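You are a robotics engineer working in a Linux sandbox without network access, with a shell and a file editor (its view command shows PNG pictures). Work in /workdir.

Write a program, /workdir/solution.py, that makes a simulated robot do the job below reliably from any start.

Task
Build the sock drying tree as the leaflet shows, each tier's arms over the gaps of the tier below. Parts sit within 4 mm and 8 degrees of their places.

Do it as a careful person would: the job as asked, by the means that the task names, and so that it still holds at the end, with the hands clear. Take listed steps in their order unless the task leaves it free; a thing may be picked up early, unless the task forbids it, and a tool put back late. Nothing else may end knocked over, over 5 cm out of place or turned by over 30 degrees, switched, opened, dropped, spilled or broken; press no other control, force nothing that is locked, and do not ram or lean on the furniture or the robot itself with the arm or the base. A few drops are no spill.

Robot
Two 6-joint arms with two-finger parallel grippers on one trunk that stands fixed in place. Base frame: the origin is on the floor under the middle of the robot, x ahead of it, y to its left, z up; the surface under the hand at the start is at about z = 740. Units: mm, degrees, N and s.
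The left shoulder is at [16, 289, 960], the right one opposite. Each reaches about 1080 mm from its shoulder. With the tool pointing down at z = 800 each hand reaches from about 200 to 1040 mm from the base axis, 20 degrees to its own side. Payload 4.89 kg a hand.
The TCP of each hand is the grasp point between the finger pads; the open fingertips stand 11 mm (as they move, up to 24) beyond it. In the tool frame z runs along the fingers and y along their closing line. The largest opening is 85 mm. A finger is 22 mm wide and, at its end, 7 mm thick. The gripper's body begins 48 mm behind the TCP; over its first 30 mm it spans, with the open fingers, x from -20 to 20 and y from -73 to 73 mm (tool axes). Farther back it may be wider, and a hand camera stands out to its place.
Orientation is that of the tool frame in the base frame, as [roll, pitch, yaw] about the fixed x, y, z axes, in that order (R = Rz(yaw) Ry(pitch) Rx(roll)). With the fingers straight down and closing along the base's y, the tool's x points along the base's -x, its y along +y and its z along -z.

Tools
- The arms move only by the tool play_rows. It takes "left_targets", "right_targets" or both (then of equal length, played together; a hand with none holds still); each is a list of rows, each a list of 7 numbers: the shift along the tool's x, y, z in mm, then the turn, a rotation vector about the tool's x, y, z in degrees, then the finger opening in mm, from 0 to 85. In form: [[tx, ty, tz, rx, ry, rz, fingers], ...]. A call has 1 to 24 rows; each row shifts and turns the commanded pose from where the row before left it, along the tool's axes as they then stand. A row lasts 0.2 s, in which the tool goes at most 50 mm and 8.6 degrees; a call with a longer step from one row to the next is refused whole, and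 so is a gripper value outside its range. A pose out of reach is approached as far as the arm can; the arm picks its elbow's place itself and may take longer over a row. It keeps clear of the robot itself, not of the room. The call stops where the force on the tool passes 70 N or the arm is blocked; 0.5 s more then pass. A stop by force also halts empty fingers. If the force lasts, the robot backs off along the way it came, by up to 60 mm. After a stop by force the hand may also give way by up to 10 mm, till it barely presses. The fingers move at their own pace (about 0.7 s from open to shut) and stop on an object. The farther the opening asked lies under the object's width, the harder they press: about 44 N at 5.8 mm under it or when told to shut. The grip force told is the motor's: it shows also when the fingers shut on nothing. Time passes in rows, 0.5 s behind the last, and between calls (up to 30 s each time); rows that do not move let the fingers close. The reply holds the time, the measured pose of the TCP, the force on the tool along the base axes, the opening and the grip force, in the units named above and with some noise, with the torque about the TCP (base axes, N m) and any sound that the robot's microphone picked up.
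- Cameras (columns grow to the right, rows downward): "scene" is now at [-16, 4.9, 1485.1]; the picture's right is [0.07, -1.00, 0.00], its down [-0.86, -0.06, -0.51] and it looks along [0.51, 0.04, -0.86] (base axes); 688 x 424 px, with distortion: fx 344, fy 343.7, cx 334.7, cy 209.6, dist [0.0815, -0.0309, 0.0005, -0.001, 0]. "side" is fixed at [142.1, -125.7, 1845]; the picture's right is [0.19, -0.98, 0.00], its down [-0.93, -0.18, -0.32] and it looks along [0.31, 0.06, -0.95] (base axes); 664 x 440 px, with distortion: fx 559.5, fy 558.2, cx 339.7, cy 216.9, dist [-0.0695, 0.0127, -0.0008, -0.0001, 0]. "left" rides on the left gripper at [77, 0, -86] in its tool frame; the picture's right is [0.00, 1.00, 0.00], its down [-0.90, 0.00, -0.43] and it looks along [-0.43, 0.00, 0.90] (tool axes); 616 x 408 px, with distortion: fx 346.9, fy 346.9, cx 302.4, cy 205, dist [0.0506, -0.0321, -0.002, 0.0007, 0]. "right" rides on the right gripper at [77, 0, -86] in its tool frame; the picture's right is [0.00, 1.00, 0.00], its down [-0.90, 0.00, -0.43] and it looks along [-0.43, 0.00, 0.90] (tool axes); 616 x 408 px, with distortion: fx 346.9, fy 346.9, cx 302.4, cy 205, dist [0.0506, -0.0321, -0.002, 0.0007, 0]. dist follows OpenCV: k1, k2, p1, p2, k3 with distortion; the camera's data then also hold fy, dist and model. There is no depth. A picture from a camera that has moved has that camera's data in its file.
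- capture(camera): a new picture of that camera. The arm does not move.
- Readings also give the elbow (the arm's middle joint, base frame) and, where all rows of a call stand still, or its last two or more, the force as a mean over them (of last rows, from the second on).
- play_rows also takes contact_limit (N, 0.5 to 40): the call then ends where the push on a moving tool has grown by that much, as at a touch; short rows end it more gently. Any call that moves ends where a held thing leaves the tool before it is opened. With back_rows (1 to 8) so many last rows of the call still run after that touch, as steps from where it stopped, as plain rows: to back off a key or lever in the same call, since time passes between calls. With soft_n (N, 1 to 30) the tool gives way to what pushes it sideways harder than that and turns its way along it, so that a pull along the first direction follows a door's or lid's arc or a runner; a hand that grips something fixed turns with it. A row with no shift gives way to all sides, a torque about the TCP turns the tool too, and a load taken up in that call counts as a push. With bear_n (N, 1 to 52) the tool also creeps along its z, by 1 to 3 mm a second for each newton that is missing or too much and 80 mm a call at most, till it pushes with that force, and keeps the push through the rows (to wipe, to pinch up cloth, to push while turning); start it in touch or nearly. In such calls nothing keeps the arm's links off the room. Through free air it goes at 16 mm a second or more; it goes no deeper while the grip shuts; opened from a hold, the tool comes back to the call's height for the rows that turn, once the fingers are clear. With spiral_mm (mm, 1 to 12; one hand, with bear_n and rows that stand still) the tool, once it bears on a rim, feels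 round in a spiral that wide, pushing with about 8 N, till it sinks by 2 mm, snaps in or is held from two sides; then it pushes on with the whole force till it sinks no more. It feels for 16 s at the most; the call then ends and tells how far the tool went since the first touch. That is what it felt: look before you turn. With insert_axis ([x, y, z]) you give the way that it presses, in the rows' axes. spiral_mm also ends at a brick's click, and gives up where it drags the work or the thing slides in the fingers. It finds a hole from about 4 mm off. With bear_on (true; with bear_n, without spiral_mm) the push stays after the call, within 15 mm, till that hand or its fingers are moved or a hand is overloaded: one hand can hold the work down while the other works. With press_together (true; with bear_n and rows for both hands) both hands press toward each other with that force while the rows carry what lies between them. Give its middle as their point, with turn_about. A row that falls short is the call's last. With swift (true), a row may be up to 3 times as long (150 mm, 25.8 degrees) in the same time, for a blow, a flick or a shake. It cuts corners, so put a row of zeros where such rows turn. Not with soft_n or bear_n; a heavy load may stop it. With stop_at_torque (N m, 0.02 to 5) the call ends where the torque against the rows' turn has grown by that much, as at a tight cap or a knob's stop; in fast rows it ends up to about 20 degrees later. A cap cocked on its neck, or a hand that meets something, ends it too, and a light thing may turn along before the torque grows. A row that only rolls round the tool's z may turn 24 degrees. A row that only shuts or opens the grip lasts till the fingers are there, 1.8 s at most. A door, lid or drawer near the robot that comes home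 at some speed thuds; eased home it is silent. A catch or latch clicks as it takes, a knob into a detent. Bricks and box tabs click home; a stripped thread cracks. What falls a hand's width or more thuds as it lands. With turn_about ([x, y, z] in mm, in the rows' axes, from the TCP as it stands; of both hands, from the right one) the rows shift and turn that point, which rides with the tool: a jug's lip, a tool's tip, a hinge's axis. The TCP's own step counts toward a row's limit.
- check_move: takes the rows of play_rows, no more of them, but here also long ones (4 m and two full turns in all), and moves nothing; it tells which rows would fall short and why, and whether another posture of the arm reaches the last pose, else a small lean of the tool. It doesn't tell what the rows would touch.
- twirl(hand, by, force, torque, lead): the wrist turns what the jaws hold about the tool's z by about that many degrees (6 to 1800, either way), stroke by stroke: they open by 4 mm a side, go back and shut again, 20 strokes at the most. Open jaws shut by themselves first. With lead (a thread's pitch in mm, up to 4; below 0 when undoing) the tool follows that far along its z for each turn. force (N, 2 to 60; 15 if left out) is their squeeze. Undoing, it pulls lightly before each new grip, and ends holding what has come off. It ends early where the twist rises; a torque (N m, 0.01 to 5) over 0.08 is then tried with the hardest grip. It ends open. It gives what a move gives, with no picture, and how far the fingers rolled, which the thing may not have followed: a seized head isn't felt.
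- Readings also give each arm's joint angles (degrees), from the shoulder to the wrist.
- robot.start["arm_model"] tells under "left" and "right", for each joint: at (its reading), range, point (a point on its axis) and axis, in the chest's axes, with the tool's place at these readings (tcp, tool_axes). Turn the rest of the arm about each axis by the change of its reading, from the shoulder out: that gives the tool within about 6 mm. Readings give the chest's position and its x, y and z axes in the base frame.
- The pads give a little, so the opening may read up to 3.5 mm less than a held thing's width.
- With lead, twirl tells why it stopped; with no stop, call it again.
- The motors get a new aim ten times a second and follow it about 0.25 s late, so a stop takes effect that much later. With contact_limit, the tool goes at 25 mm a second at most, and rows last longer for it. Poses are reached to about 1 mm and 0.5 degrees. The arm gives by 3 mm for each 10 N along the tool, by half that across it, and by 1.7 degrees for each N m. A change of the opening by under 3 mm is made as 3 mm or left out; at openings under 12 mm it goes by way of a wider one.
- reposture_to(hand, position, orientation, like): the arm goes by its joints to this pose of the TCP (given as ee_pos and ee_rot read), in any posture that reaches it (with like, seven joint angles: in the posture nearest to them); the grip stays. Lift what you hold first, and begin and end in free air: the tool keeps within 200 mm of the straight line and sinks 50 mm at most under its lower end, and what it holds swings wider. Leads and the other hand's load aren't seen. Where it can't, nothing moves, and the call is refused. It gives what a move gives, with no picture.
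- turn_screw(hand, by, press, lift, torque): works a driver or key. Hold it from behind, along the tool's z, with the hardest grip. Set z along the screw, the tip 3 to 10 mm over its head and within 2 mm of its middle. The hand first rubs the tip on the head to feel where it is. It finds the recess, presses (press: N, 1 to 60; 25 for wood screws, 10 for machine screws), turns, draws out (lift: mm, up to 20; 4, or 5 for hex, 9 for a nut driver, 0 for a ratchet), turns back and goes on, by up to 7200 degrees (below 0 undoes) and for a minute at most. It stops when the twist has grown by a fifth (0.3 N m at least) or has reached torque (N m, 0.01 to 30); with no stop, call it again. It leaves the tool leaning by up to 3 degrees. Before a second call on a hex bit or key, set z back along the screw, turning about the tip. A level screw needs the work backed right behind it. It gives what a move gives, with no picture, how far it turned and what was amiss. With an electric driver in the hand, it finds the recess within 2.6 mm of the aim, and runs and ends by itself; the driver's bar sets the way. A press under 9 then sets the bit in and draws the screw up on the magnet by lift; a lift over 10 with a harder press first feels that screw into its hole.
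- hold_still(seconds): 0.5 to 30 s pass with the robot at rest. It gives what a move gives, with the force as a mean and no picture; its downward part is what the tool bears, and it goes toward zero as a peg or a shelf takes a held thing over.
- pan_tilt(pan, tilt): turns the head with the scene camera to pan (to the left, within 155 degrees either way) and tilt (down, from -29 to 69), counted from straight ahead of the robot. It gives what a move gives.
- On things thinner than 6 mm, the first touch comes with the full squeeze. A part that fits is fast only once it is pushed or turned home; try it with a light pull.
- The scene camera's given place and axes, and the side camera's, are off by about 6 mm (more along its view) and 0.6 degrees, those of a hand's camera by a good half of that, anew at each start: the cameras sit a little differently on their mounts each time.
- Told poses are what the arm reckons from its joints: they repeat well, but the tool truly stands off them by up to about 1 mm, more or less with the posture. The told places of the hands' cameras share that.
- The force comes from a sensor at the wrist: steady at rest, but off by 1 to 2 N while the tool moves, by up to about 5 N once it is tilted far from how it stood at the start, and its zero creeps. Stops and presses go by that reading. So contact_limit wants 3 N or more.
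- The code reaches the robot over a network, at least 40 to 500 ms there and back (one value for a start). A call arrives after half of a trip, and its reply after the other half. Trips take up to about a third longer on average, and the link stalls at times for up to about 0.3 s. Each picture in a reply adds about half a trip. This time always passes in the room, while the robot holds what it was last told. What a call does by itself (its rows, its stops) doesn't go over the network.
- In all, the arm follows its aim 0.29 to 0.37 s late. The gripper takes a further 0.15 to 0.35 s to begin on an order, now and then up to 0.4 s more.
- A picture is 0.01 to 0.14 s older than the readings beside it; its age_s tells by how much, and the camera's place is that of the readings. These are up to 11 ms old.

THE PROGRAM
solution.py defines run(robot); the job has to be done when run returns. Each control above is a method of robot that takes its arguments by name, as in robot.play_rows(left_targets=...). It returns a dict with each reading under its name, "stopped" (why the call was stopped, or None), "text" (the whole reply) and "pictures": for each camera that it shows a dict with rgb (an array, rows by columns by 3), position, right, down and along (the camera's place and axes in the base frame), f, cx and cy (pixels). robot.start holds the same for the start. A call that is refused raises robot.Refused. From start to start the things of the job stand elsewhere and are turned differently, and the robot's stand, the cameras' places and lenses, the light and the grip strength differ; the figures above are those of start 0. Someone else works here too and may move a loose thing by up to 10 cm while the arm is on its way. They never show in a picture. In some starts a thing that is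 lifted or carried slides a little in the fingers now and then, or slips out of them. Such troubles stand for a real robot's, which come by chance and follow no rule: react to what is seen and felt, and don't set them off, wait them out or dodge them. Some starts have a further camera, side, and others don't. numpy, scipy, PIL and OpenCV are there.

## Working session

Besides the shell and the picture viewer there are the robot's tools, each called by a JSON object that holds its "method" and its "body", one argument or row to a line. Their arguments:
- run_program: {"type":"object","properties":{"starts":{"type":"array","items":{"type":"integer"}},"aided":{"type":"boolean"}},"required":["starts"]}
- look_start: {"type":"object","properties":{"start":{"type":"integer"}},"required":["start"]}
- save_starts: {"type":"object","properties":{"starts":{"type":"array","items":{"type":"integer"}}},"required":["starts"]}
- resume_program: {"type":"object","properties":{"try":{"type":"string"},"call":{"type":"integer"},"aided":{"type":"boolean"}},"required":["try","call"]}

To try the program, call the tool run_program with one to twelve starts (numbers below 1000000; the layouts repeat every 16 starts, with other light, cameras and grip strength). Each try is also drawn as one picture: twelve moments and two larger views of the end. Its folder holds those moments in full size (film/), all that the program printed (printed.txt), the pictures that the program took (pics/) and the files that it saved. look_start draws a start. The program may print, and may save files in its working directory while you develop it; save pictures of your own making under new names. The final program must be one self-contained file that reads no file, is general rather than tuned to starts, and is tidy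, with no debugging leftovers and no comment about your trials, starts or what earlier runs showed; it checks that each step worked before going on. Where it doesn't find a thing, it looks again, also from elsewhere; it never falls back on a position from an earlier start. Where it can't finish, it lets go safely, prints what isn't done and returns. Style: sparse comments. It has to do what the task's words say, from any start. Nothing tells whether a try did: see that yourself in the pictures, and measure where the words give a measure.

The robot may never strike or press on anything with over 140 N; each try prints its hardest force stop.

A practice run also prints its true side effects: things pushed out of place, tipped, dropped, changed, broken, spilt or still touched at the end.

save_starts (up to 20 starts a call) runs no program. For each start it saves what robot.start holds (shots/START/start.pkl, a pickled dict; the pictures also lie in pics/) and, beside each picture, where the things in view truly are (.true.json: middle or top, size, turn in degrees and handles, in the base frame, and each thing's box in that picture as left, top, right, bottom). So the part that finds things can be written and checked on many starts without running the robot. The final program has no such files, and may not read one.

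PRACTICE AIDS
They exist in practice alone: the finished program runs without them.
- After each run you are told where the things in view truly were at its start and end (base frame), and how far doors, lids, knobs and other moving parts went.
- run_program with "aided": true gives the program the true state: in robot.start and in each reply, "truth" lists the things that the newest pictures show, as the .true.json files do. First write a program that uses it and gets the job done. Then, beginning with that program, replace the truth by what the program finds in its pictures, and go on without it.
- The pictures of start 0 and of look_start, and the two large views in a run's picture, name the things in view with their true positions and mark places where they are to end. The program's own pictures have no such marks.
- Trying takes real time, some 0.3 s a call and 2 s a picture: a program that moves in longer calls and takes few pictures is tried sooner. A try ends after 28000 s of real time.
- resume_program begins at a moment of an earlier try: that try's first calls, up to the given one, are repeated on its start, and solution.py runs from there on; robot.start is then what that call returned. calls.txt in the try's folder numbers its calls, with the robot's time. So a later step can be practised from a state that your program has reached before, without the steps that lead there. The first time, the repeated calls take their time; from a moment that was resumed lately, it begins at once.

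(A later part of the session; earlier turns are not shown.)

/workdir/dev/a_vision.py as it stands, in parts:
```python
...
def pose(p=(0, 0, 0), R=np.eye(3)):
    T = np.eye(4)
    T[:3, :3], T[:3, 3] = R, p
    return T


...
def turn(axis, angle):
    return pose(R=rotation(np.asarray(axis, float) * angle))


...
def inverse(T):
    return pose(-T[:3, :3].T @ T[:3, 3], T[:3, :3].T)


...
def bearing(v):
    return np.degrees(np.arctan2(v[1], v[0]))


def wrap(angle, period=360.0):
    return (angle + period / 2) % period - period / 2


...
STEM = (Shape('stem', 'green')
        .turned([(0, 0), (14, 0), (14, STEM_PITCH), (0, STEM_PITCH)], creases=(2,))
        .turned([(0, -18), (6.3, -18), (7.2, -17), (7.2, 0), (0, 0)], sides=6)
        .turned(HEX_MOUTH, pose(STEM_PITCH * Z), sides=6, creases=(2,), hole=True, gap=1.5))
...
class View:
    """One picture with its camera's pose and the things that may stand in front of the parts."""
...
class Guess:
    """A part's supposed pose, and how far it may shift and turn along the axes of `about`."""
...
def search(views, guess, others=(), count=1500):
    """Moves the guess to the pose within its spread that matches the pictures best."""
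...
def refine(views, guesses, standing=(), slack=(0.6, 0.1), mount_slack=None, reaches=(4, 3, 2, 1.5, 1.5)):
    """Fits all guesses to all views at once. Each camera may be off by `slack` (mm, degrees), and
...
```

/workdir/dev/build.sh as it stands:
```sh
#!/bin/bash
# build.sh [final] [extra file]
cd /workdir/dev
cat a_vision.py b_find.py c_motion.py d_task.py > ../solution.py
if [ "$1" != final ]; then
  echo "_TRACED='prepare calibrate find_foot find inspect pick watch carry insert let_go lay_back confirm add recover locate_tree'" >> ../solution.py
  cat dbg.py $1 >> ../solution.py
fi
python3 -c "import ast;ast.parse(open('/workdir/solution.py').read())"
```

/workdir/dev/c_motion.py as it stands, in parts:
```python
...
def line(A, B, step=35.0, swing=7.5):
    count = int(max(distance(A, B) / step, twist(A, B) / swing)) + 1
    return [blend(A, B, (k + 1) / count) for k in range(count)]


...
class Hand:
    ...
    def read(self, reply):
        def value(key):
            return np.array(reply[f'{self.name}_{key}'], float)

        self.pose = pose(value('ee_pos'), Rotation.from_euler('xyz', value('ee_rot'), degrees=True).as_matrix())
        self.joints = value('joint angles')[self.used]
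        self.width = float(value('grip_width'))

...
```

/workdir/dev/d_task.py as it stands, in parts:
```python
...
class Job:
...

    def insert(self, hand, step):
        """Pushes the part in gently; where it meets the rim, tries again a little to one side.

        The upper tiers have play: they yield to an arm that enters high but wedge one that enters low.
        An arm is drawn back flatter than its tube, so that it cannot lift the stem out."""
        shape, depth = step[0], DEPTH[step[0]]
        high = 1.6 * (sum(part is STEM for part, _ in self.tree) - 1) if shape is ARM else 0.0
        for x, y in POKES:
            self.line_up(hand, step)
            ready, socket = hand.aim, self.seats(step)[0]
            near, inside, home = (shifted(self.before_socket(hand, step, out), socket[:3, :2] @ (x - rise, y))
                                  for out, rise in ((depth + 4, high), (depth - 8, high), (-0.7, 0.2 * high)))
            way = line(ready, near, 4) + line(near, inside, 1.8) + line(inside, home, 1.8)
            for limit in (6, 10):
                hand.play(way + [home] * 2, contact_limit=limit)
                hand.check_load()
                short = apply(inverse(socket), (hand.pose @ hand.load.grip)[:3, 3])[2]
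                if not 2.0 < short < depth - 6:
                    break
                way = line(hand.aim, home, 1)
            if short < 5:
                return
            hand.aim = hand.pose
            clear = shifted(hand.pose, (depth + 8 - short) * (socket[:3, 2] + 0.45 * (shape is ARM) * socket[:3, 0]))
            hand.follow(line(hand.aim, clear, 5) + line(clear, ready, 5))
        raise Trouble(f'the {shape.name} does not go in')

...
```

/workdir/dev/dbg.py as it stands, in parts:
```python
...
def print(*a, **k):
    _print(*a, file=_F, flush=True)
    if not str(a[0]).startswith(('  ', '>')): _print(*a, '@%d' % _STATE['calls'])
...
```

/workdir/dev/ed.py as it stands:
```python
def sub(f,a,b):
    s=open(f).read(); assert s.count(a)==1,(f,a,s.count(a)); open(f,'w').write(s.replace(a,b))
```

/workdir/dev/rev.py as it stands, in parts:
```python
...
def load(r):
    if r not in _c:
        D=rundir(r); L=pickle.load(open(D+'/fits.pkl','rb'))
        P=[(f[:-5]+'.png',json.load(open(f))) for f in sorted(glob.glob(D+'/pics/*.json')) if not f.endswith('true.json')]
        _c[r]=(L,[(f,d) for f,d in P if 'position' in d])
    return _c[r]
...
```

{"method": "run_program", "body": {
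  "starts": [54,55,56,57,58,59,60,61,62,63,64,65]
}}

```text
start 54: the program ran to its end; ended at 863 s after 362 calls; force stops 0; side effects: none; picture: runs/033_start54/film.png
truly, at the start (base frame, mm): drying tree foot middle [447.0, 66.0, 758.0], turned 109.0 degrees; tree stem middle [528.0, 363.0, 784.0], turned -78.0 degrees; wooden arm middle [337.0, -256.0, 762.0], turned -176.0 degrees; wooden arm middle [370.0, -253.0, 762.0], turned 4.0 degrees; wooden arm middle [402.0, -251.0, 762.0], turned 4.0 degrees; tree stem middle [439.0, 457.0, 784.0], turned -38.0 degrees; wooden arm middle [434.0, -248.0, 762.0], turned 4.0 degrees; wooden arm middle [466.0, -246.0, 762.0], turned 4.0 degrees; wooden arm middle [497.0, -244.0, 762.0], turned -176.0 degrees; tree stem middle [344.0, 356.0, 784.0], turned -108.0 degrees; wooden arm middle [530.0, -241.0, 762.0], turned 4.0 degrees; wooden arm middle [561.0, -239.0, 762.0], turned 4.0 degrees; wooden arm middle [592.0, -236.0, 762.0], turned -176.0 degrees; wooden finial middle [327.0, 474.0, 767.0], turned -88.0 degrees; grey dowel tray middle [465.0, -248.0, 751.0], turned -86.0 degrees; drying tree leaflet middle [822.0, 55.0, 873.0], turned -90.0 degrees
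truly, at the end (base frame, mm): drying tree foot middle [447.0, 66.0, 758.0], turned 109.0 degrees; tree stem middle [454.0, 64.0, 917.0], turned -10.0 degrees; wooden arm middle [513.0, 54.0, 955.0], turned -174.0 degrees; wooden arm middle [403.0, 14.0, 955.0], turned 65.0 degrees; wooden arm middle [423.0, 130.0, 955.0], turned -86.0 degrees; tree stem middle [449.0, 58.0, 857.0], turned -70.0 degrees; wooden arm middle [470.0, 2.0, 895.0], turned 93.0 degrees; wooden arm middle [380.0, 77.0, 895.0], turned -27.0 degrees; wooden arm middle [490.0, 117.0, 895.0], turned -145.0 degrees; tree stem middle [441.0, 59.0, 797.0], turned -131.0 degrees; wooden arm middle [402.0, 14.0, 835.0], turned 94.0 degrees; wooden arm middle [424.0, 130.0, 835.0], turned -87.0 degrees; wooden arm middle [513.0, 53.0, 835.0], turned -174.0 degrees; wooden finial middle [446.0, 66.0, 966.0], turned -90.0 degrees; grey dowel tray middle [471.0, -247.0, 751.0], turned -86.0 degrees; grey stem tray middle [434.0, 412.0, 751.0], turned -88.0 degrees
The tree is built.

start 55: the program ran to its end; ended at 819 s after 373 calls; force stops 0; side effects: none; picture: runs/033_start55/film.png
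truly, at the start (base frame, mm): drying tree foot middle [482.0, 46.0, 758.0], turned -94.0 degrees; tree stem middle [560.0, 310.0, 784.0], turned -73.0 degrees; wooden arm middle [333.0, -251.0, 762.0], turned -170.0 degrees; wooden arm middle [366.0, -245.0, 762.0], turned 10.0 degrees; wooden arm middle [397.0, -239.0, 762.0], turned 10.0 degrees; tree stem middle [463.0, 396.0, 784.0], turned -33.0 degrees; wooden arm middle [429.0, -234.0, 762.0], turned 10.0 degrees; wooden arm middle [460.0, -228.0, 762.0], turned 10.0 degrees; wooden arm middle [491.0, -222.0, 762.0], turned -170.0 degrees; tree stem middle [377.0, 287.0, 784.0], turned -103.0 degrees; wooden arm middle [523.0, -216.0, 762.0], turned 10.0 degrees; wooden arm middle [555.0, -211.0, 762.0], turned 10.0 degrees; wooden arm middle [585.0, -205.0, 762.0], turned -170.0 degrees; wooden finial middle [350.0, 403.0, 767.0], turned -83.0 degrees; grey dowel tray middle [460.0, -230.0, 751.0], turned -80.0 degrees; drying tree leaflet middle [819.0, -20.0, 873.0], turned -100.0 degrees
truly, at the end (base frame, mm): drying tree foot middle [482.0, 46.0, 758.0], turned -94.0 degrees; tree stem middle [488.0, 41.0, 917.0], turned -35.0 degrees; wooden arm middle [537.0, 7.0, 955.0], turned 161.0 degrees; wooden arm middle [420.0, 18.0, 955.0], turned -8.0 degrees; wooden arm middle [488.0, 114.0, 955.0], turned -112.0 degrees; tree stem middle [481.0, 38.0, 857.0], turned -95.0 degrees; wooden arm middle [476.0, -22.0, 895.0], turned 69.0 degrees; wooden arm middle [426.0, 85.0, 895.0], turned -51.0 degrees; wooden arm middle [544.0, 75.0, 895.0], turned -139.0 degrees; tree stem middle [488.0, 41.0, 797.0], turned -36.0 degrees; wooden arm middle [537.0, 6.0, 835.0], turned 128.0 degrees; wooden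 arm middle [420.0, 18.0, 835.0], turned -2.0 degrees; wooden arm middle [488.0, 114.0, 835.0], turned -79.0 degrees; wooden finial middle [482.0, 46.0, 966.0], turned -80.0 degrees; grey stem tray middle [463.0, 351.0, 751.0], turned -83.0 degrees; grey dowel tray middle [465.0, -229.0, 751.0], turned -80.0 degrees
The tree is built.

start 56: the program ran to its end; ended at 757 s after 359 calls; force stops 0; side effects: none; picture: runs/033_start56/film.png
truly, at the start (base frame, mm): drying tree foot middle [385.0, 19.0, 758.0], turned -21.0 degrees; tree stem middle [496.0, 241.0, 784.0], turned -88.0 degrees; wooden arm middle [289.0, -272.0, 762.0], turned -180.0 degrees; wooden arm middle [322.0, -272.0, 762.0], turned 0.0 degrees; wooden arm middle [354.0, -272.0, 762.0], turned 0.0 degrees; tree stem middle [425.0, 349.0, 784.0], turned -48.0 degrees; wooden arm middle [386.0, -272.0, 762.0], turned 0.0 degrees; wooden arm middle [418.0, -271.0, 762.0], turned 0.0 degrees; wooden arm middle [449.0, -271.0, 762.0], turned -180.0 degrees; tree stem middle [313.0, 266.0, 784.0], turned -118.0 degrees; wooden arm middle [482.0, -271.0, 762.0], turned 0.0 degrees; wooden arm middle [514.0, -271.0, 762.0], turned 0.0 degrees; wooden arm middle [545.0, -271.0, 762.0], turned -180.0 degrees; wooden finial middle [317.0, 384.0, 767.0], turned -98.0 degrees; drying tree leaflet middle [771.0, 11.0, 873.0], turned -78.0 degrees; grey dowel tray middle [418.0, -273.0, 751.0], turned -90.0 degrees
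truly, at the end (base frame, mm): drying tree foot middle [385.0, 19.0, 758.0], turned -21.0 degrees; tree stem middle [386.0, 12.0, 917.0], turned -85.0 degrees; wooden arm middle [439.0, 61.0, 835.0], turned -117.0 degrees; wooden arm middle [391.0, -48.0, 955.0], turned 100.0 degrees; wooden arm middle [323.0, 49.0, 955.0], turned -42.0 degrees; tree stem middle [393.0, 16.0, 857.0], turned -25.0 degrees; wooden arm middle [441.0, 58.0, 955.0], turned -162.0 degrees; wooden arm middle [447.0, -9.0, 895.0], turned 139.0 degrees; wooden arm middle [330.0, -20.0, 895.0], turned 29.0 degrees; tree stem middle [386.0, 11.0, 797.0], turned -82.0 degrees; wooden arm middle [379.0, 87.0, 895.0], turned -101.0 degrees; wooden arm middle [394.0, -48.0, 835.0], turned 81.0 degrees; wooden arm middle [322.0, 45.0, 835.0], turned -6.0 degrees; wooden finial middle [385.0, 19.0, 966.0], turned -95.0 degrees; grey stem tray middle [413.0, 306.0, 751.0], turned -98.0 degrees; grey dowel tray middle [426.0, -273.0, 751.0], turned -90.0 degrees
The tree is built.

start 57: the program ran to its end; ended at 896 s after 371 calls; force stops 0; side effects: none; picture: runs/033_start57/film.png
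truly, at the start (base frame, mm): drying tree foot middle [505.0, 51.0, 758.0], turned 70.0 degrees; tree stem middle [528.0, 266.0, 784.0], turned -82.0 degrees; wooden arm middle [330.0, -251.0, 762.0], turned -172.0 degrees; wooden arm middle [363.0, -246.0, 762.0], turned 8.0 degrees; wooden arm middle [394.0, -242.0, 762.0], turned 8.0 degrees; tree stem middle [447.0, 367.0, 784.0], turned -42.0 degrees; wooden arm middle [426.0, -237.0, 762.0], turned 8.0 degrees; wooden arm middle [458.0, -233.0, 762.0], turned 8.0 degrees; wooden arm middle [488.0, -229.0, 762.0], turned -172.0 degrees; tree stem middle [344.0, 274.0, 784.0], turned -112.0 degrees; wooden arm middle [521.0, -224.0, 762.0], turned 8.0 degrees; wooden arm middle [553.0, -219.0, 762.0], turned 8.0 degrees; wooden arm middle [583.0, -215.0, 762.0], turned -172.0 degrees; wooden finial middle [337.0, 392.0, 767.0], turned -92.0 degrees; drying tree leaflet middle [816.0, 4.0, 873.0], turned -99.0 degrees; grey stem tray middle [439.0, 323.0, 751.0], turned -92.0 degrees
truly, at the end (base frame, mm): drying tree foot middle [505.0, 51.0, 758.0], turned 70.0 degrees; tree stem middle [510.0, 45.0, 917.0], turned -50.0 degrees; wooden arm middle [548.0, -1.0, 955.0], turned 146.0 degrees; wooden arm middle [438.0, 40.0, 955.0], turned -7.0 degrees; wooden arm middle [529.0, 115.0, 955.0], turned -127.0 degrees; tree stem middle [502.0, 44.0, 857.0], turned -110.0 degrees; wooden arm middle [482.0, -12.0, 895.0], turned 54.0 degrees; wooden arm middle [461.0, 103.0, 895.0], turned -66.0 degrees; wooden arm middle [572.0, 64.0, 895.0], turned -153.0 degrees; tree stem middle [510.0, 45.0, 797.0], turned -50.0 degrees; wooden arm middle [549.0, 0.0, 835.0], turned 114.0 degrees; wooden arm middle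 [438.0, 40.0, 835.0], turned -6.0 degrees; wooden arm middle [528.0, 116.0, 835.0], turned -94.0 degrees; wooden finial middle [505.0, 52.0, 966.0], turned -92.0 degrees; grey stem tray middle [439.0, 323.0, 751.0], turned -92.0 degrees; grey dowel tray middle [465.0, -234.0, 751.0], turned -82.0 degrees
The tree is built.

start 58: the program ran to its end; ended at 763 s after 349 calls; force stops 0; side effects: none; picture: runs/033_start58/film.png
truly, at the start (base frame, mm): drying tree foot middle [485.0, 35.0, 758.0], turned 32.0 degrees; tree stem middle [541.0, 262.0, 784.0], turned -88.0 degrees; wooden arm middle [341.0, -279.0, 762.0], turned -175.0 degrees; wooden arm middle [374.0, -276.0, 762.0], turned 5.0 degrees; wooden arm middle [406.0, -273.0, 762.0], turned 5.0 degrees; tree stem middle [471.0, 371.0, 784.0], turned -48.0 degrees; wooden arm middle [437.0, -270.0, 762.0], turned 5.0 degrees; wooden arm middle [469.0, -267.0, 762.0], turned 5.0 degrees; wooden arm middle [500.0, -264.0, 762.0], turned -175.0 degrees; tree stem middle [359.0, 289.0, 784.0], turned -118.0 degrees; wooden arm middle [533.0, -261.0, 762.0], turned 5.0 degrees; wooden arm middle [565.0, -258.0, 762.0], turned 5.0 degrees; wooden arm middle [596.0, -255.0, 762.0], turned -175.0 degrees; wooden finial middle [363.0, 407.0, 767.0], turned -98.0 degrees; drying tree leaflet middle [838.0, 106.0, 873.0], turned -92.0 degrees; grey dowel tray middle [469.0, -269.0, 751.0], turned -85.0 degrees
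truly, at the end (base frame, mm): drying tree foot middle [485.0, 35.0, 758.0], turned 32.0 degrees; tree stem middle [492.0, 32.0, 917.0], turned -29.0 degrees; wooden arm middle [544.0, 3.0, 955.0], turned 167.0 degrees; wooden arm middle [427.0, 1.0, 955.0], turned 15.0 degrees; wooden arm middle [483.0, 104.0, 955.0], turned -105.0 degrees; tree stem middle [485.0, 27.0, 857.0], turned -89.0 degrees; wooden arm middle [486.0, -32.0, 895.0], turned 75.0 degrees; wooden arm middle [425.0, 68.0, 895.0], turned -45.0 degrees; wooden arm middle [543.0, 71.0, 895.0], turned -132.0 degrees; tree stem middle [478.0, 31.0, 797.0], turned -149.0 degrees; wooden arm middle [427.0, 0.0, 835.0], turned 15.0 degrees; wooden arm middle [483.0, 103.0, 835.0], turned -105.0 degrees; wooden arm middle [544.0, 3.0, 835.0], turned 168.0 degrees; wooden finial middle [485.0, 36.0, 966.0], turned -96.0 degrees; grey stem tray middle [458.0, 328.0, 751.0], turned -98.0 degrees; grey dowel tray middle [478.0, -268.0, 751.0], turned -85.0 degrees
The tree is built.

start 59: the program ran to its end; ended at 749 s after 343 calls; force stops 0; side effects: none; picture: runs/033_start59/film.png
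truly, at the start (base frame, mm): drying tree foot middle [615.0, -61.0, 758.0], turned 80.0 degrees; tree stem middle [659.0, 197.0, 784.0], turned -83.0 degrees; wooden arm middle [439.0, -330.0, 762.0], turned 178.0 degrees; wooden arm middle [472.0, -331.0, 762.0], turned -2.0 degrees; wooden arm middle [504.0, -332.0, 762.0], turned -2.0 degrees; tree stem middle [580.0, 299.0, 784.0], turned -43.0 degrees; wooden arm middle [536.0, -333.0, 762.0], turned -2.0 degrees; wooden arm middle [568.0, -334.0, 762.0], turned -2.0 degrees; wooden arm middle [599.0, -335.0, 762.0], turned 178.0 degrees; tree stem middle [475.0, 208.0, 784.0], turned -113.0 degrees; wooden arm middle [632.0, -336.0, 762.0], turned -2.0 degrees; wooden arm middle [664.0, -337.0, 762.0], turned -2.0 degrees; wooden arm middle [695.0, -338.0, 762.0], turned 178.0 degrees; wooden finial middle [470.0, 326.0, 767.0], turned -93.0 degrees; grey dowel tray middle [568.0, -336.0, 751.0], turned -92.0 degrees; grey stem tray middle [571.0, 255.0, 751.0], turned -93.0 degrees
truly, at the end (base frame, mm): drying tree foot middle [615.0, -61.0, 758.0], turned 80.0 degrees; tree stem middle [622.0, -66.0, 917.0], turned -40.0 degrees; wooden arm middle [667.0, -104.0, 955.0], turned 157.0 degrees; wooden arm middle [552.0, -84.0, 835.0], turned 4.0 degrees; wooden arm middle [552.0, -84.0, 955.0], turned 4.0 degrees; tree stem middle [614.0, -69.0, 857.0], turned -100.0 degrees; wooden arm middle [627.0, 7.0, 955.0], turned -116.0 degrees; wooden arm middle [604.0, -128.0, 895.0], turned 64.0 degrees; wooden arm middle [563.0, -17.0, 895.0], turned -52.0 degrees; tree stem middle [622.0, -66.0, 797.0], turned -40.0 degrees; wooden arm middle [679.0, -37.0, 895.0], turned -176.0 degrees; wooden arm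 middle [667.0, -104.0, 835.0], turned 124.0 degrees; wooden arm middle [627.0, 6.0, 835.0], turned -83.0 degrees; wooden finial middle [616.0, -60.0, 966.0], turned -94.0 degrees; grey dowel tray middle [574.0, -336.0, 751.0], turned -92.0 degrees; grey stem tray middle [571.0, 255.0, 751.0], turned -93.0 degrees
The tree is built.

start 60: the program ran to its end; ended at 811 s after 388 calls; force stops 0; side effects: none; picture: runs/033_start60/film.png
truly, at the start (base frame, mm): drying tree foot middle [477.0, 45.0, 758.0], turned 111.0 degrees; tree stem middle [600.0, 273.0, 784.0], turned -87.0 degrees; wooden arm middle [384.0, -264.0, 762.0], turned -179.0 degrees; wooden arm middle [417.0, -264.0, 762.0], turned 1.0 degrees; wooden arm middle [449.0, -263.0, 762.0], turned 1.0 degrees; tree stem middle [528.0, 380.0, 784.0], turned -47.0 degrees; wooden arm middle [481.0, -263.0, 762.0], turned 1.0 degrees; wooden arm middle [513.0, -262.0, 762.0], turned 1.0 degrees; wooden arm middle [544.0, -262.0, 762.0], turned -179.0 degrees; tree stem middle [417.0, 296.0, 784.0], turned -117.0 degrees; wooden arm middle [577.0, -261.0, 762.0], turned 1.0 degrees; wooden arm middle [609.0, -261.0, 762.0], turned 1.0 degrees; wooden arm middle [640.0, -260.0, 762.0], turned -179.0 degrees; wooden finial middle [420.0, 414.0, 767.0], turned -97.0 degrees; grey dowel tray middle [513.0, -264.0, 751.0], turned -89.0 degrees; grey stem tray middle [516.0, 337.0, 751.0], turned -97.0 degrees
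truly, at the end (base frame, mm): drying tree foot middle [477.0, 45.0, 758.0], turned 111.0 degrees; tree stem middle [485.0, 44.0, 917.0], turned -8.0 degrees; wooden arm middle [544.0, 36.0, 955.0], turned -171.0 degrees; wooden arm middle [436.0, -8.0, 955.0], turned 61.0 degrees; wooden arm middle [451.0, 108.0, 955.0], turned -51.0 degrees; tree stem middle [480.0, 37.0, 857.0], turned -68.0 degrees; wooden arm middle [503.0, -18.0, 895.0], turned 129.0 degrees; wooden arm middle [410.0, 54.0, 895.0], turned 9.0 degrees; wooden arm middle [519.0, 99.0, 895.0], turned -111.0 degrees; tree stem middle [472.0, 38.0, 797.0], turned -129.0 degrees; wooden arm middle [435.0, -8.0, 835.0], turned 68.0 degrees; wooden arm middle [453.0, 108.0, 835.0], turned -52.0 degrees; wooden arm middle [544.0, 34.0, 835.0], turned -172.0 degrees; wooden finial middle [477.0, 45.0, 966.0], turned -94.0 degrees; grey stem tray middle [516.0, 337.0, 751.0], turned -97.0 degrees; grey dowel tray middle [511.0, -264.0, 751.0], turned -89.0 degrees
The tree is built.

start 61: the program ran to its end; ended at 799 s after 364 calls; force stops 0; side effects: none; picture: runs/033_start61/film.png
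truly, at the start (base frame, mm): drying tree foot middle [453.0, -33.0, 758.0], turned -20.0 degrees; tree stem middle [593.0, 204.0, 784.0], turned -75.0 degrees; wooden arm middle [383.0, -343.0, 762.0], turned -169.0 degrees; wooden arm middle [416.0, -337.0, 762.0], turned 11.0 degrees; wooden arm middle [447.0, -331.0, 762.0], turned 11.0 degrees; tree stem middle [500.0, 294.0, 784.0], turned -35.0 degrees; wooden arm middle [479.0, -325.0, 762.0], turned 11.0 degrees; wooden arm middle [510.0, -319.0, 762.0], turned 11.0 degrees; wooden arm middle [541.0, -314.0, 762.0], turned -169.0 degrees; tree stem middle [409.0, 189.0, 784.0], turned -105.0 degrees; wooden arm middle [573.0, -308.0, 762.0], turned 11.0 degrees; wooden arm middle [605.0, -302.0, 762.0], turned 11.0 degrees; wooden arm middle [635.0, -296.0, 762.0], turned -169.0 degrees; wooden finial middle [387.0, 305.0, 767.0], turned -85.0 degrees; grey dowel tray middle [510.0, -321.0, 751.0], turned -79.0 degrees; grey stem tray middle [497.0, 249.0, 751.0], turned -85.0 degrees
truly, at the end (base frame, mm): drying tree foot middle [453.0, -33.0, 758.0], turned -20.0 degrees; tree stem middle [454.0, -41.0, 917.0], turned -80.0 degrees; wooden arm middle [465.0, -100.0, 955.0], turned 117.0 degrees; wooden arm middle [388.0, -10.0, 955.0], turned -36.0 degrees; wooden arm middle [504.0, 11.0, 955.0], turned -156.0 degrees; tree stem middle [460.0, -36.0, 857.0], turned -19.0 degrees; wooden arm middle [517.0, -56.0, 895.0], turned 144.0 degrees; wooden arm middle [401.0, -78.0, 895.0], turned 24.0 degrees; wooden arm middle [440.0, 33.0, 895.0], turned -93.0 degrees; tree stem middle [454.0, -42.0, 797.0], turned -80.0 degrees; wooden arm middle [464.0, -100.0, 835.0], turned 83.0 degrees; wooden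 arm middle [389.0, -10.0, 835.0], turned -37.0 degrees; wooden arm middle [505.0, 10.0, 835.0], turned -124.0 degrees; wooden finial middle [453.0, -33.0, 966.0], turned -58.0 degrees; grey dowel tray middle [516.0, -320.0, 751.0], turned -80.0 degrees; grey stem tray middle [497.0, 249.0, 751.0], turned -85.0 degrees
The tree is built.

start 62: the program ran to its end; ended at 918 s after 386 calls; force stops 0; side effects: none; picture: runs/033_start62/film.png
truly, at the start (base frame, mm): drying tree foot middle [486.0, 84.0, 758.0], turned 63.0 degrees; tree stem middle [540.0, 332.0, 784.0], turned -76.0 degrees; wooden arm middle [325.0, -217.0, 762.0], turned -179.0 degrees; wooden arm middle [358.0, -216.0, 762.0], turned 1.0 degrees; wooden arm middle [390.0, -216.0, 762.0], turned 1.0 degrees; tree stem middle [449.0, 424.0, 784.0], turned -36.0 degrees; wooden arm middle [422.0, -215.0, 762.0], turned 1.0 degrees; wooden arm middle [454.0, -215.0, 762.0], turned 1.0 degrees; wooden arm middle [485.0, -214.0, 762.0], turned -179.0 degrees; tree stem middle [356.0, 320.0, 784.0], turned -106.0 degrees; wooden arm middle [518.0, -214.0, 762.0], turned 1.0 degrees; wooden arm middle [550.0, -213.0, 762.0], turned 1.0 degrees; wooden arm middle [581.0, -213.0, 762.0], turned -179.0 degrees; wooden finial middle [336.0, 437.0, 767.0], turned -86.0 degrees; grey dowel tray middle [454.0, -217.0, 751.0], turned -89.0 degrees; drying tree leaflet middle [774.0, 5.0, 873.0], turned -93.0 degrees
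truly, at the end (base frame, mm): drying tree foot middle [486.0, 84.0, 758.0], turned 63.0 degrees; tree stem middle [491.0, 78.0, 917.0], turned -56.0 degrees; wooden arm middle [524.0, 28.0, 955.0], turned 143.0 degrees; wooden arm middle [418.0, 80.0, 955.0], turned -13.0 degrees; wooden arm middle [516.0, 146.0, 955.0], turned -133.0 degrees; tree stem middle [483.0, 77.0, 857.0], turned -116.0 degrees; wooden arm middle [457.0, 23.0, 895.0], turned 48.0 degrees; wooden arm middle [448.0, 141.0, 895.0], turned -72.0 degrees; wooden arm middle [554.0, 89.0, 895.0], turned -179.0 degrees; tree stem middle [491.0, 77.0, 797.0], turned -56.0 degrees; wooden arm middle [524.0, 28.0, 835.0], turned 107.0 degrees; wooden arm middle [418.0, 80.0, 835.0], turned -13.0 degrees; wooden arm middle [516.0, 145.0, 835.0], turned -100.0 degrees; wooden finial middle [486.0, 85.0, 966.0], turned -81.0 degrees; grey stem tray middle [445.0, 379.0, 751.0], turned -86.0 degrees; grey dowel tray middle [458.0, -217.0, 751.0], turned -89.0 degrees
Setback: the stem slipped out.
The tree is built.

start 63: the program ran to its end; ended at 860 s after 353 calls; force stops 0; side effects: none; picture: runs/033_start63/film.png
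truly, at the start (base frame, mm): drying tree foot middle [603.0, 46.0, 758.0], turned -49.0 degrees; tree stem middle [752.0, 319.0, 784.0], turned -76.0 degrees; wooden arm middle [529.0, -288.0, 762.0], turned -177.0 degrees; wooden arm middle [562.0, -287.0, 762.0], turned 3.0 degrees; wooden arm middle [594.0, -285.0, 762.0], turned 3.0 degrees; tree stem middle [660.0, 410.0, 784.0], turned -36.0 degrees; wooden arm middle [626.0, -283.0, 762.0], turned 3.0 degrees; wooden arm middle [658.0, -282.0, 762.0], turned 3.0 degrees; wooden arm middle [688.0, -280.0, 762.0], turned -177.0 degrees; tree stem middle [568.0, 306.0, 784.0], turned -106.0 degrees; wooden arm middle [722.0, -278.0, 762.0], turned 3.0 degrees; wooden arm middle [753.0, -277.0, 762.0], turned 3.0 degrees; wooden arm middle [784.0, -275.0, 762.0], turned -177.0 degrees; wooden finial middle [547.0, 422.0, 767.0], turned -86.0 degrees; grey dowel tray middle [657.0, -284.0, 751.0], turned -87.0 degrees; grey stem tray middle [657.0, 365.0, 751.0], turned -86.0 degrees
truly, at the end (base frame, mm): drying tree foot middle [603.0, 46.0, 758.0], turned -49.0 degrees; tree stem middle [601.0, 39.0, 917.0], turned -109.0 degrees; wooden arm middle [581.0, -17.0, 955.0], turned 87.0 degrees; wooden arm middle [559.0, 98.0, 955.0], turned -33.0 degrees; wooden arm middle [670.0, 59.0, 955.0], turned -153.0 degrees; tree stem middle [608.0, 40.0, 857.0], turned -50.0 degrees; wooden arm middle [647.0, -5.0, 895.0], turned 146.0 degrees; wooden arm middle [537.0, 34.0, 895.0], turned 18.0 degrees; wooden arm middle [626.0, 110.0, 895.0], turned -93.0 degrees; tree stem middle [600.0, 39.0, 797.0], turned -111.0 degrees; wooden arm middle [579.0, -17.0, 835.0], turned 53.0 degrees; wooden arm middle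 [560.0, 99.0, 835.0], turned -67.0 degrees; wooden arm middle [670.0, 57.0, 835.0], turned -154.0 degrees; wooden finial middle [604.0, 46.0, 966.0], turned -85.0 degrees; grey dowel tray middle [653.0, -284.0, 751.0], turned -87.0 degrees; grey stem tray middle [657.0, 365.0, 751.0], turned -86.0 degrees
The tree is built.

start 64: the program ran to its end; ended at 841 s after 370 calls; force stops 0; side effects: none; picture: runs/033_start64/film.png
truly, at the start (base frame, mm): drying tree foot middle [413.0, 2.0, 758.0], turned 89.0 degrees; tree stem middle [482.0, 235.0, 784.0], turned -76.0 degrees; wooden arm middle [275.0, -251.0, 762.0], turned 177.0 degrees; wooden arm middle [308.0, -253.0, 762.0], turned -3.0 degrees; wooden arm middle [340.0, -254.0, 762.0], turned -3.0 degrees; tree stem middle [390.0, 327.0, 784.0], turned -36.0 degrees; wooden arm middle [372.0, -256.0, 762.0], turned -3.0 degrees; wooden arm middle [403.0, -258.0, 762.0], turned -3.0 degrees; wooden arm middle [434.0, -259.0, 762.0], turned 177.0 degrees; tree stem middle [298.0, 223.0, 784.0], turned -106.0 degrees; wooden arm middle [467.0, -261.0, 762.0], turned -3.0 degrees; wooden arm middle [499.0, -262.0, 762.0], turned -3.0 degrees; wooden arm middle [530.0, -264.0, 762.0], turned 177.0 degrees; wooden finial middle [278.0, 340.0, 767.0], turned -86.0 degrees; drying tree leaflet middle [768.0, 17.0, 873.0], turned -90.0 degrees; grey stem tray middle [387.0, 282.0, 751.0], turned -86.0 degrees
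truly, at the end (base frame, mm): drying tree foot middle [413.0, 2.0, 758.0], turned 89.0 degrees; tree stem middle [420.0, -1.0, 917.0], turned -30.0 degrees; wooden arm middle [472.0, -31.0, 955.0], turned -165.0 degrees; wooden arm middle [354.0, -31.0, 955.0], turned 73.0 degrees; wooden arm middle [413.0, 71.0, 955.0], turned -73.0 degrees; tree stem middle [420.0, 7.0, 857.0], turned 30.0 degrees; wooden arm middle [472.0, 36.0, 895.0], turned -134.0 degrees; wooden arm middle [413.0, -65.0, 895.0], turned 94.0 degrees; wooden arm middle [355.0, 37.0, 895.0], turned -14.0 degrees; tree stem middle [420.0, -2.0, 797.0], turned -31.0 degrees; wooden arm middle [472.0, -32.0, 835.0], turned 133.0 degrees; wooden arm middle [354.0, -31.0, 835.0], turned 13.0 degrees; wooden arm middle [414.0, 70.0, 835.0], turned -74.0 degrees; wooden finial middle [413.0, 3.0, 966.0], turned -66.0 degrees; grey dowel tray middle [398.0, -259.0, 751.0], turned -93.0 degrees; grey stem tray middle [387.0, 282.0, 751.0], turned -86.0 degrees
The tree is built.

start 65: the program ran to its end; ended at 855 s after 363 calls; force stops 0; side effects: none; picture: runs/033_start65/film.png
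truly, at the start (base frame, mm): drying tree foot middle [344.0, -7.0, 758.0], turned 82.0 degrees; tree stem middle [513.0, 278.0, 784.0], turned -80.0 degrees; wooden arm middle [284.0, -336.0, 762.0], turned -171.0 degrees; wooden arm middle [316.0, -331.0, 762.0], turned 9.0 degrees; wooden arm middle [348.0, -326.0, 762.0], turned 9.0 degrees; tree stem middle [427.0, 375.0, 784.0], turned -40.0 degrees; wooden arm middle [379.0, -321.0, 762.0], turned 9.0 degrees; wooden arm middle [411.0, -316.0, 762.0], turned 9.0 degrees; wooden arm middle [442.0, -311.0, 762.0], turned -171.0 degrees; tree stem middle [329.0, 277.0, 784.0], turned -110.0 degrees; wooden arm middle [474.0, -305.0, 762.0], turned 9.0 degrees; wooden arm middle [506.0, -300.0, 762.0], turned 9.0 degrees; wooden arm middle [536.0, -295.0, 762.0], turned -171.0 degrees; wooden finial middle [316.0, 395.0, 767.0], turned -90.0 degrees; grey dowel tray middle [411.0, -318.0, 751.0], turned -81.0 degrees; drying tree leaflet middle [788.0, 30.0, 873.0], turned -108.0 degrees
truly, at the end (base frame, mm): drying tree foot middle [344.0, -7.0, 758.0], turned 82.0 degrees; tree stem middle [351.0, -11.0, 917.0], turned -37.0 degrees; wooden arm middle [399.0, -47.0, 955.0], turned 168.0 degrees; wooden arm middle [282.0, -33.0, 955.0], turned 36.0 degrees; wooden arm middle [352.0, 61.0, 955.0], turned -80.0 degrees; tree stem middle [343.0, -15.0, 857.0], turned -98.0 degrees; wooden arm middle [335.0, -74.0, 895.0], turned 98.0 degrees; wooden arm middle [291.0, 35.0, 895.0], turned -21.0 degrees; wooden arm middle [407.0, 19.0, 895.0], turned -141.0 degrees; tree stem middle [351.0, -12.0, 797.0], turned -38.0 degrees; wooden arm middle [398.0, -49.0, 835.0], turned 155.0 degrees; wooden arm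 middle [281.0, -32.0, 835.0], turned 5.0 degrees; wooden arm middle [354.0, 61.0, 835.0], turned -82.0 degrees; wooden finial middle [345.0, -6.0, 966.0], turned -89.0 degrees; grey stem tray middle [421.0, 331.0, 751.0], turned -90.0 degrees; grey dowel tray middle [403.0, -319.0, 751.0], turned -81.0 degrees
The tree is built.
```

View /workdir/runs/033_start62/film.png

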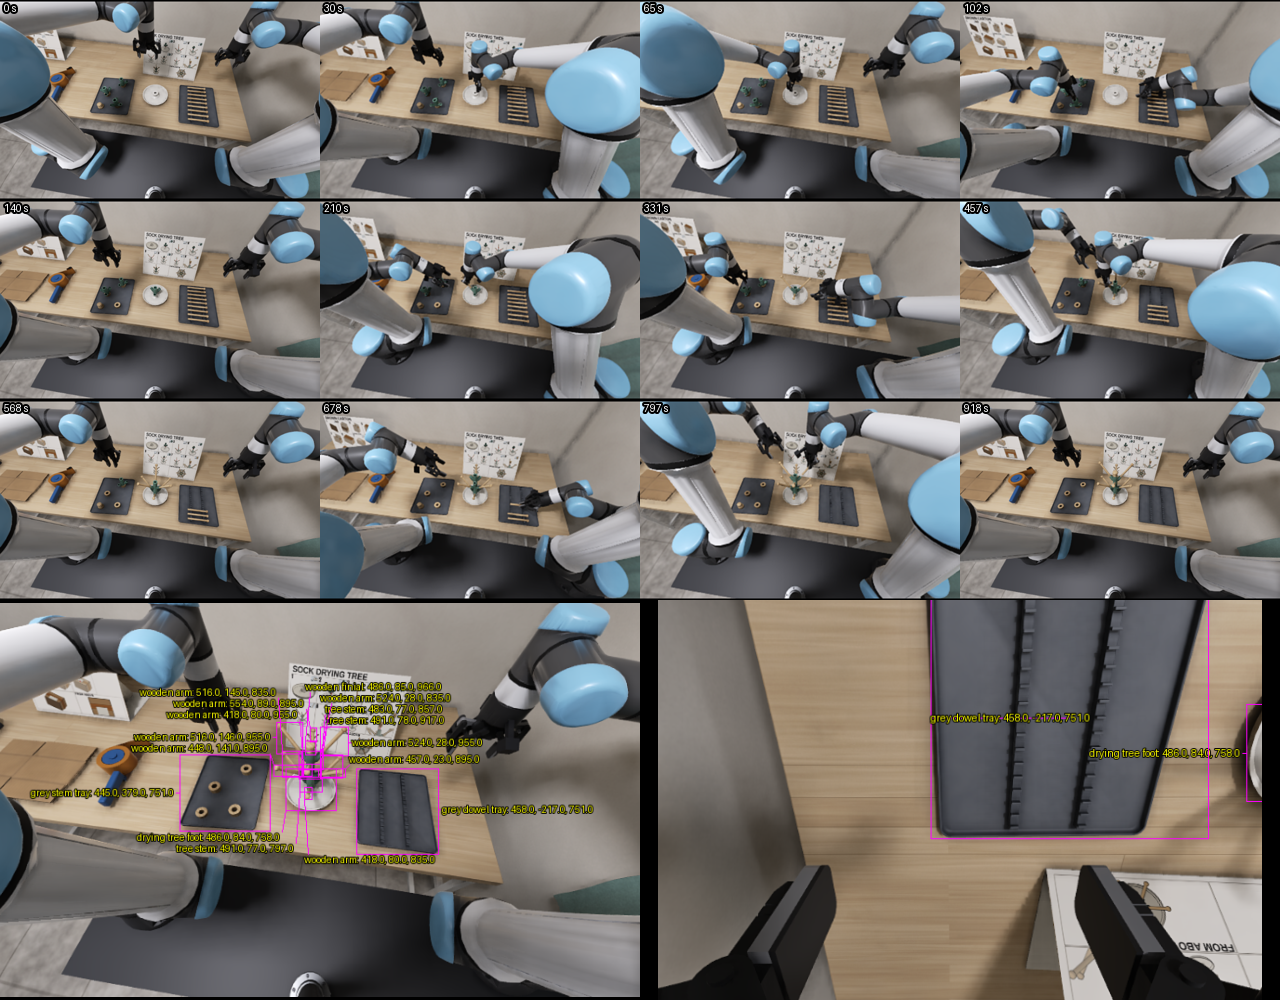

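```bash
cd /workdir/dev; cp ../solution.py final_033.py; ls ../runs/033_start62 ../runs/033_start62/film; tail -5 ../runs/033_start62/printed.txt; head -3 ../runs/033_start62/calls.txt; grep -h -i "force\|stop" ../runs/033_start*/printed.txt | head
```

```text
../runs/033_start62:
calls.txt
film
film.png
pics
printed.txt
solution.py

../runs/033_start62/film:
00_0s.png
01_30s.png
02_65s.png
03_102s.png
04_140s.png
05_210s.png
06_331s.png
07_457s.png
08_568s.png
09_678s.png
10_797s.png
11_918s.png
Setback: the stem slipped out.
The tree is built.
1 0.3 s check_move
2 3.0 s play_rows
3 3.2 s check_move
```

```bash
cd /workdir/dev; cat > yaw.py <<'E'
import sys,glob,pickle,numpy as np
w=lambda a:(a+30)%60-30
b=lambda T:np.degrees(np.arctan2(T[1,0],T[0,0]))
for f in sorted(glob.glob('/workdir/runs/'+sys.argv[1]+'/fits.pkl')):
    L=pickle.load(open(f,'rb')); foot=None; H={0:[],1:[],2:[]}
    for e in L:
        for s,T in e['standing']:
            if s=='foot': foot=T
        if e['who']!='fit_top' or foot is None: continue
        g=e['guesses'][0]
        if g['name']=='stem': H[int(round((g['pose'][2,3]-776)/60))].append(w(b(g['pose'])-b(foot)))
    print(f.split('/')[-2],' | '.join(' '.join('%.1f'%np.median(c) for c in np.array_split(H[k],5)) for k in H if len(H[k])>4))
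E
python3 yaw.py '028_*'; grep -n "play_rows\|capture" ../runs/033_start56/calls.txt | wc -l; ls ../runs/033_start56/pics | grep png | tr '\n' ' ' | cut -c1-1500
```

```text
028_start35 0.1 -0.1 -0.1 0.6 0.6 | 0.7 0.7 1.0 0.9 0.9 | 0.9 1.1 1.6 1.5 1.5
028_start40 0.2 0.5 -0.2 -0.2 -0.3 | -0.0 1.0 0.1 0.4 0.4 | 0.4 0.7 0.8 0.4 0.5
028_start44 -0.2 -0.2 0.2 -0.1 0.0 | 0.1 0.6 -0.7 -1.5 -0.9 | -0.4 -0.6 0.0 -0.3 -0.4
028_start45 -0.1 -0.5 -0.5 0.4 0.1 | 0.2 0.5 0.7 0.7 0.5 | -0.1 0.1 1.0 1.0 1.0
028_start46 -0.4 -0.7 -1.2 0.4 0.1 | 0.3 0.8 1.6 0.9 1.0 | 1.3 0.7 0.8 1.9 2.3
028_start47 0.0 -0.6 -1.2 -0.3 -0.2 | 0.2 -0.3 0.2 1.7 1.2 | 1.8 2.3 2.1 1.4 1.6
028_start48 -0.2 -0.2 -0.2 -0.2 -0.3 | -0.1 -0.1 0.2 1.4 1.5 | 1.5 2.5 2.8 2.7 2.7
028_start49 0.1 0.4 0.3 -0.2 -0.3 | -0.5 -1.6 -1.4 -0.5 -0.6 | -0.9 -0.7 -0.2 0.1 -0.2
028_start50 -0.6 -0.5 -0.6 -0.4 -0.3 | -0.1 0.0 -0.7 0.6 0.5 | 0.3 0.4 0.7 0.2 0.3
028_start51 -0.4 -0.1 -0.4 -0.0 0.1 | 0.2 1.0 1.6 1.5 1.4 | 0.8 0.8 1.0 0.9 1.0
028_start52 -0.5 0.6 0.5 0.0 -0.0 | 0.1 0.5 1.0 1.0 1.0 | 1.2 0.1 0.9 0.6 0.9
028_start53 -0.8 -1.6 -1.1 -0.9 -1.6 | -1.1 -0.7 -0.3 0.9 0.9 | 0.7 1.1 1.2 1.5 1.4
292
000_left.png 000_right.png 000_scene.png 000_side.png 006_scene.png 009_right.png 013_right.png 017_right.png 021_right.png 025_right.png 028_right.png 035_left.png 038_left.png 042_left.png 046_left.png 050_left.png 054_scene.png 055_scene.png 058_left.png 062_left.png 069_left.png 075_right.png 079_left.png 080_right.png 085_left.png 086_right.png 094_scene.png 097_right.png 101_right.png 109_right.png 115_left.png 120_left.png 121_right.png 126_left.png 127_right.png 134_right.png 139_left.png 144_left.png 145_right.png 151_left.png 152_right.png 159_right.png 166_left.png 169_left.png 170_right.png 175_left.png 176_right.png 183_left.png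 188_right.png 193_left.png 194_right.png 198_left.png 199_right.png 208_right.png 214_left.png 219_left.png 220_right.png 225_left.png 226_right.png 232_right.png 238_left.png 242_left.png 243_right.png 248_left.png 249_right.png 254_right.png 259_left.png 263_left.png 264_right.png 268_left.png 269_right.png 275_left.png 280_right.png 283_left.png 284_right.png 289_left.png 290_right.png 296_right.png 302_left.png 307_left.png 308_right.png 311_left.png 312_right.png 314_left.png 315_right.png 320_left.png 321_right.png 328_right.png 333_left.png 338_left.png 339_right.png 343_left.png 344_right.png 352_right.png 357_left.png 361_left.png 362_right.png 367_left.png 368_right.png 375_scene.png 378_left.png 381_left.png 388_left.png 393_right.png 396_left.png 397_right.png 402_left.png 403_right.png 
```

```bash
cd /workdir/dev; sed -n 1,40p tools.py; cat > t17.py <<'E'
import sys,json,glob,cv2
exec(open('/workdir/dev/a_vision.py').read())
D='/workdir/runs/033_start56/pics/'
def pic(n):
    d=json.load(open(D+n+'.json')); d['rgb']=cv2.imread(D+n+'.png')[:,:,::-1].copy(); return d
print(pic('120_left').keys())
E
python3 t17.py
```

```text
import sys,pickle,json,time,glob
sys.path.insert(0,'/workdir/dev')
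from a_vision import *
np.set_printoptions(precision=2,suppress=True,linewidth=170)
def pic(f):
    if f.endswith('.pkl'): return pickle.load(open(f,'rb'))
    d=json.load(open(f[:-4]+'.json')); d['rgb']=cv2.imread(f)[:,:,::-1].copy(); return d
def overlay(view,items,standing=(),half=None,out=420,label=''):
    keep=view.pose; view.pose=getattr(view,'fitted',keep)
    uv=[view.pixels(view.outline(s,T,[o for o in items if o[1] is not T]+list(standing))[0]) for s,T in items]
    view.pose=keep
    a=np.vstack(uv)
    if len(a)==0: a=np.array([[0,0],view.size])
    c=(a.max(0)+a.min(0))/2; half=half or (a.max(0)-a.min(0)).max()/2+15; sc=out/2/half
    M=np.array([[-sc,0,(c[0]+half)*sc],[0,-sc,(c[1]+half)*sc]])
    im=cv2.warpAffine(np.uint8(255*np.clip(view.rgb[:,:,::-1]/255,0,1)**.8),M,(out,out),flags=cv2.INTER_CUBIC)
    for u,col in zip(uv,[(0,0,255),(255,0,255),(255,128,0)]*9):
        for p in u@M[:,:2].T+M[:,2]: cv2.circle(im,(int(p[0]*16),int(p[1]*16)),12,col,-1,cv2.LINE_AA,4)
    cv2.putText(im,label,(3,14),0,.45,(0,255,255),1)
    return im
def grid(ims,cols,f='/tmp/v.png'):
    ims=list(ims)
    while len(ims)%cols: ims.append(ims[0]*0)
    cv2.imwrite(f,np.vstack([np.hstack(ims[i:i+cols]) for i in range(0,len(ims),cols)]))
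def desc(T): return '%s yaw %.1f z %s'%(T[:3,3].round(2),bearing(T[:3,0]),T[:3,2].round(3).tolist())
exec(open('/workdir/dev/b_find.py').read())
dict_keys(['position', 'right', 'down', 'along', 'f', 'cx', 'cy', 'fy', 'dist', 'model', 'age_s', 'rgb'])
```

```bash
cd /workdir/dev; cat > t17.py <<'E'
from tools import *
D='/workdir/runs/033_start56/pics/'
S=lambda k,yaw: pose((385.3,19.3,776+60*k))@turn(Z,yaw)
ims=[]
for names,k,y in [(('085_left','086_right'),0,-82),(('126_left','127_right'),0,-82),(('151_left','152_right'),0,-82),(('175_left','176_right'),0,-82),(('193_left','194_right'),0,-82),(('198_left','199_right'),1,-23),(('219_left','220_right'),1,-23),(('225_left','226_right'),1,-23),(('242_left','243_right'),1,-23),(('248_left','249_right'),1,-23),(('263_left','264_right'),1,-23),(('268_left','269_right'),1,-23),(('283_left','284_right'),1,-23),(('289_left','290_right'),2,-83),(('307_left','308_right'),2,-83),(('320_left','321_right'),2,-83),(('343_left','344_right'),2,-83),(('367_left','368_right'),2,-83)]:
    out=[]
    for n in names:
        v=View(pic(D+n+'.png'))
        g=max((search([v],Guess(STEM,S(k,y),(4,4,4,.3,.3,4))) for _ in range(2)),key=lambda g:(refine([v],[g]),g.fit)[1])
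        out.append('%s fit %.2f yaw %.1f'%(n,g.fit,bearing(g.pose[:3,0])))
    print(k,' | '.join(out))
E
python3 t17.py
```

```text
0 085_left fit 0.87 yaw -80.6 | 086_right fit 0.76 yaw -80.9
0 126_left fit 0.80 yaw -80.8 | 127_right fit 0.40 yaw -82.7
0 151_left fit 0.69 yaw -83.2 | 152_right fit 0.75 yaw -82.3
0 175_left fit 0.73 yaw -82.2 | 176_right fit 0.71 yaw -82.3
0 193_left fit 0.43 yaw -82.0 | 194_right fit 0.58 yaw -82.4
1 198_left fit 0.86 yaw -21.9 | 199_right fit 0.69 yaw -21.7
1 219_left fit 0.76 yaw -22.2 | 220_right fit 0.85 yaw -22.0
1 225_left fit 0.72 yaw -22.5 | 226_right fit 0.85 yaw -22.0
1 242_left fit 0.66 yaw -21.9 | 243_right fit 0.38 yaw -25.6
1 248_left fit 0.71 yaw -23.1 | 249_right fit 0.65 yaw -23.2
1 263_left fit 0.71 yaw -22.7 | 264_right fit 0.77 yaw -23.7
1 268_left fit 0.71 yaw -24.2 | 269_right fit 0.75 yaw -24.7
1 283_left fit 0.44 yaw -24.3 | 284_right fit 0.59 yaw -24.0
2 289_left fit 0.83 yaw -84.1 | 290_right fit 0.75 yaw -84.3
2 307_left fit 0.75 yaw -84.7 | 308_right fit 0.77 yaw -85.0
2 320_left fit 0.69 yaw -85.2 | 321_right fit 0.82 yaw -84.8
2 343_left fit 0.65 yaw -84.8 | 344_right fit 0.75 yaw -84.6
2 367_left fit 0.60 yaw -85.3 | 368_right fit 0.74 yaw -85.2
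```

```bash
cd /workdir/dev; for f in a_vision b_find c_motion d_task; do cp $f.py $f.v7; done; cat > /tmp/e.py <<'E'
import sys; sys.path.insert(0, '.')
from ed import sub
sub('d_task.py', '''    def insert(self, hand, step):
''', '''    def truing(self):
        """A small turn about the tree's axis that keeps the play of its stems from adding up."""
        foot, top = self.tree[0][1], self.tree[self.top()][1]
        angle = np.clip(wrap(bearing(foot[:3, 0]) - bearing(top[:3, 0]), 60), -2, 2)
        return top @ turn(Z, angle) @ inverse(top)

    def insert(self, hand, step):
''')
sub('d_task.py', '''            way = line(ready, near, 4) + line(near, inside, 1.8)''', '''            home = self.truing() @ home
            way = line(ready, near, 4) + line(near, inside, 1.8)''')
E
python3 /tmp/e.py; ./build.sh
```

```text
(no output)
```

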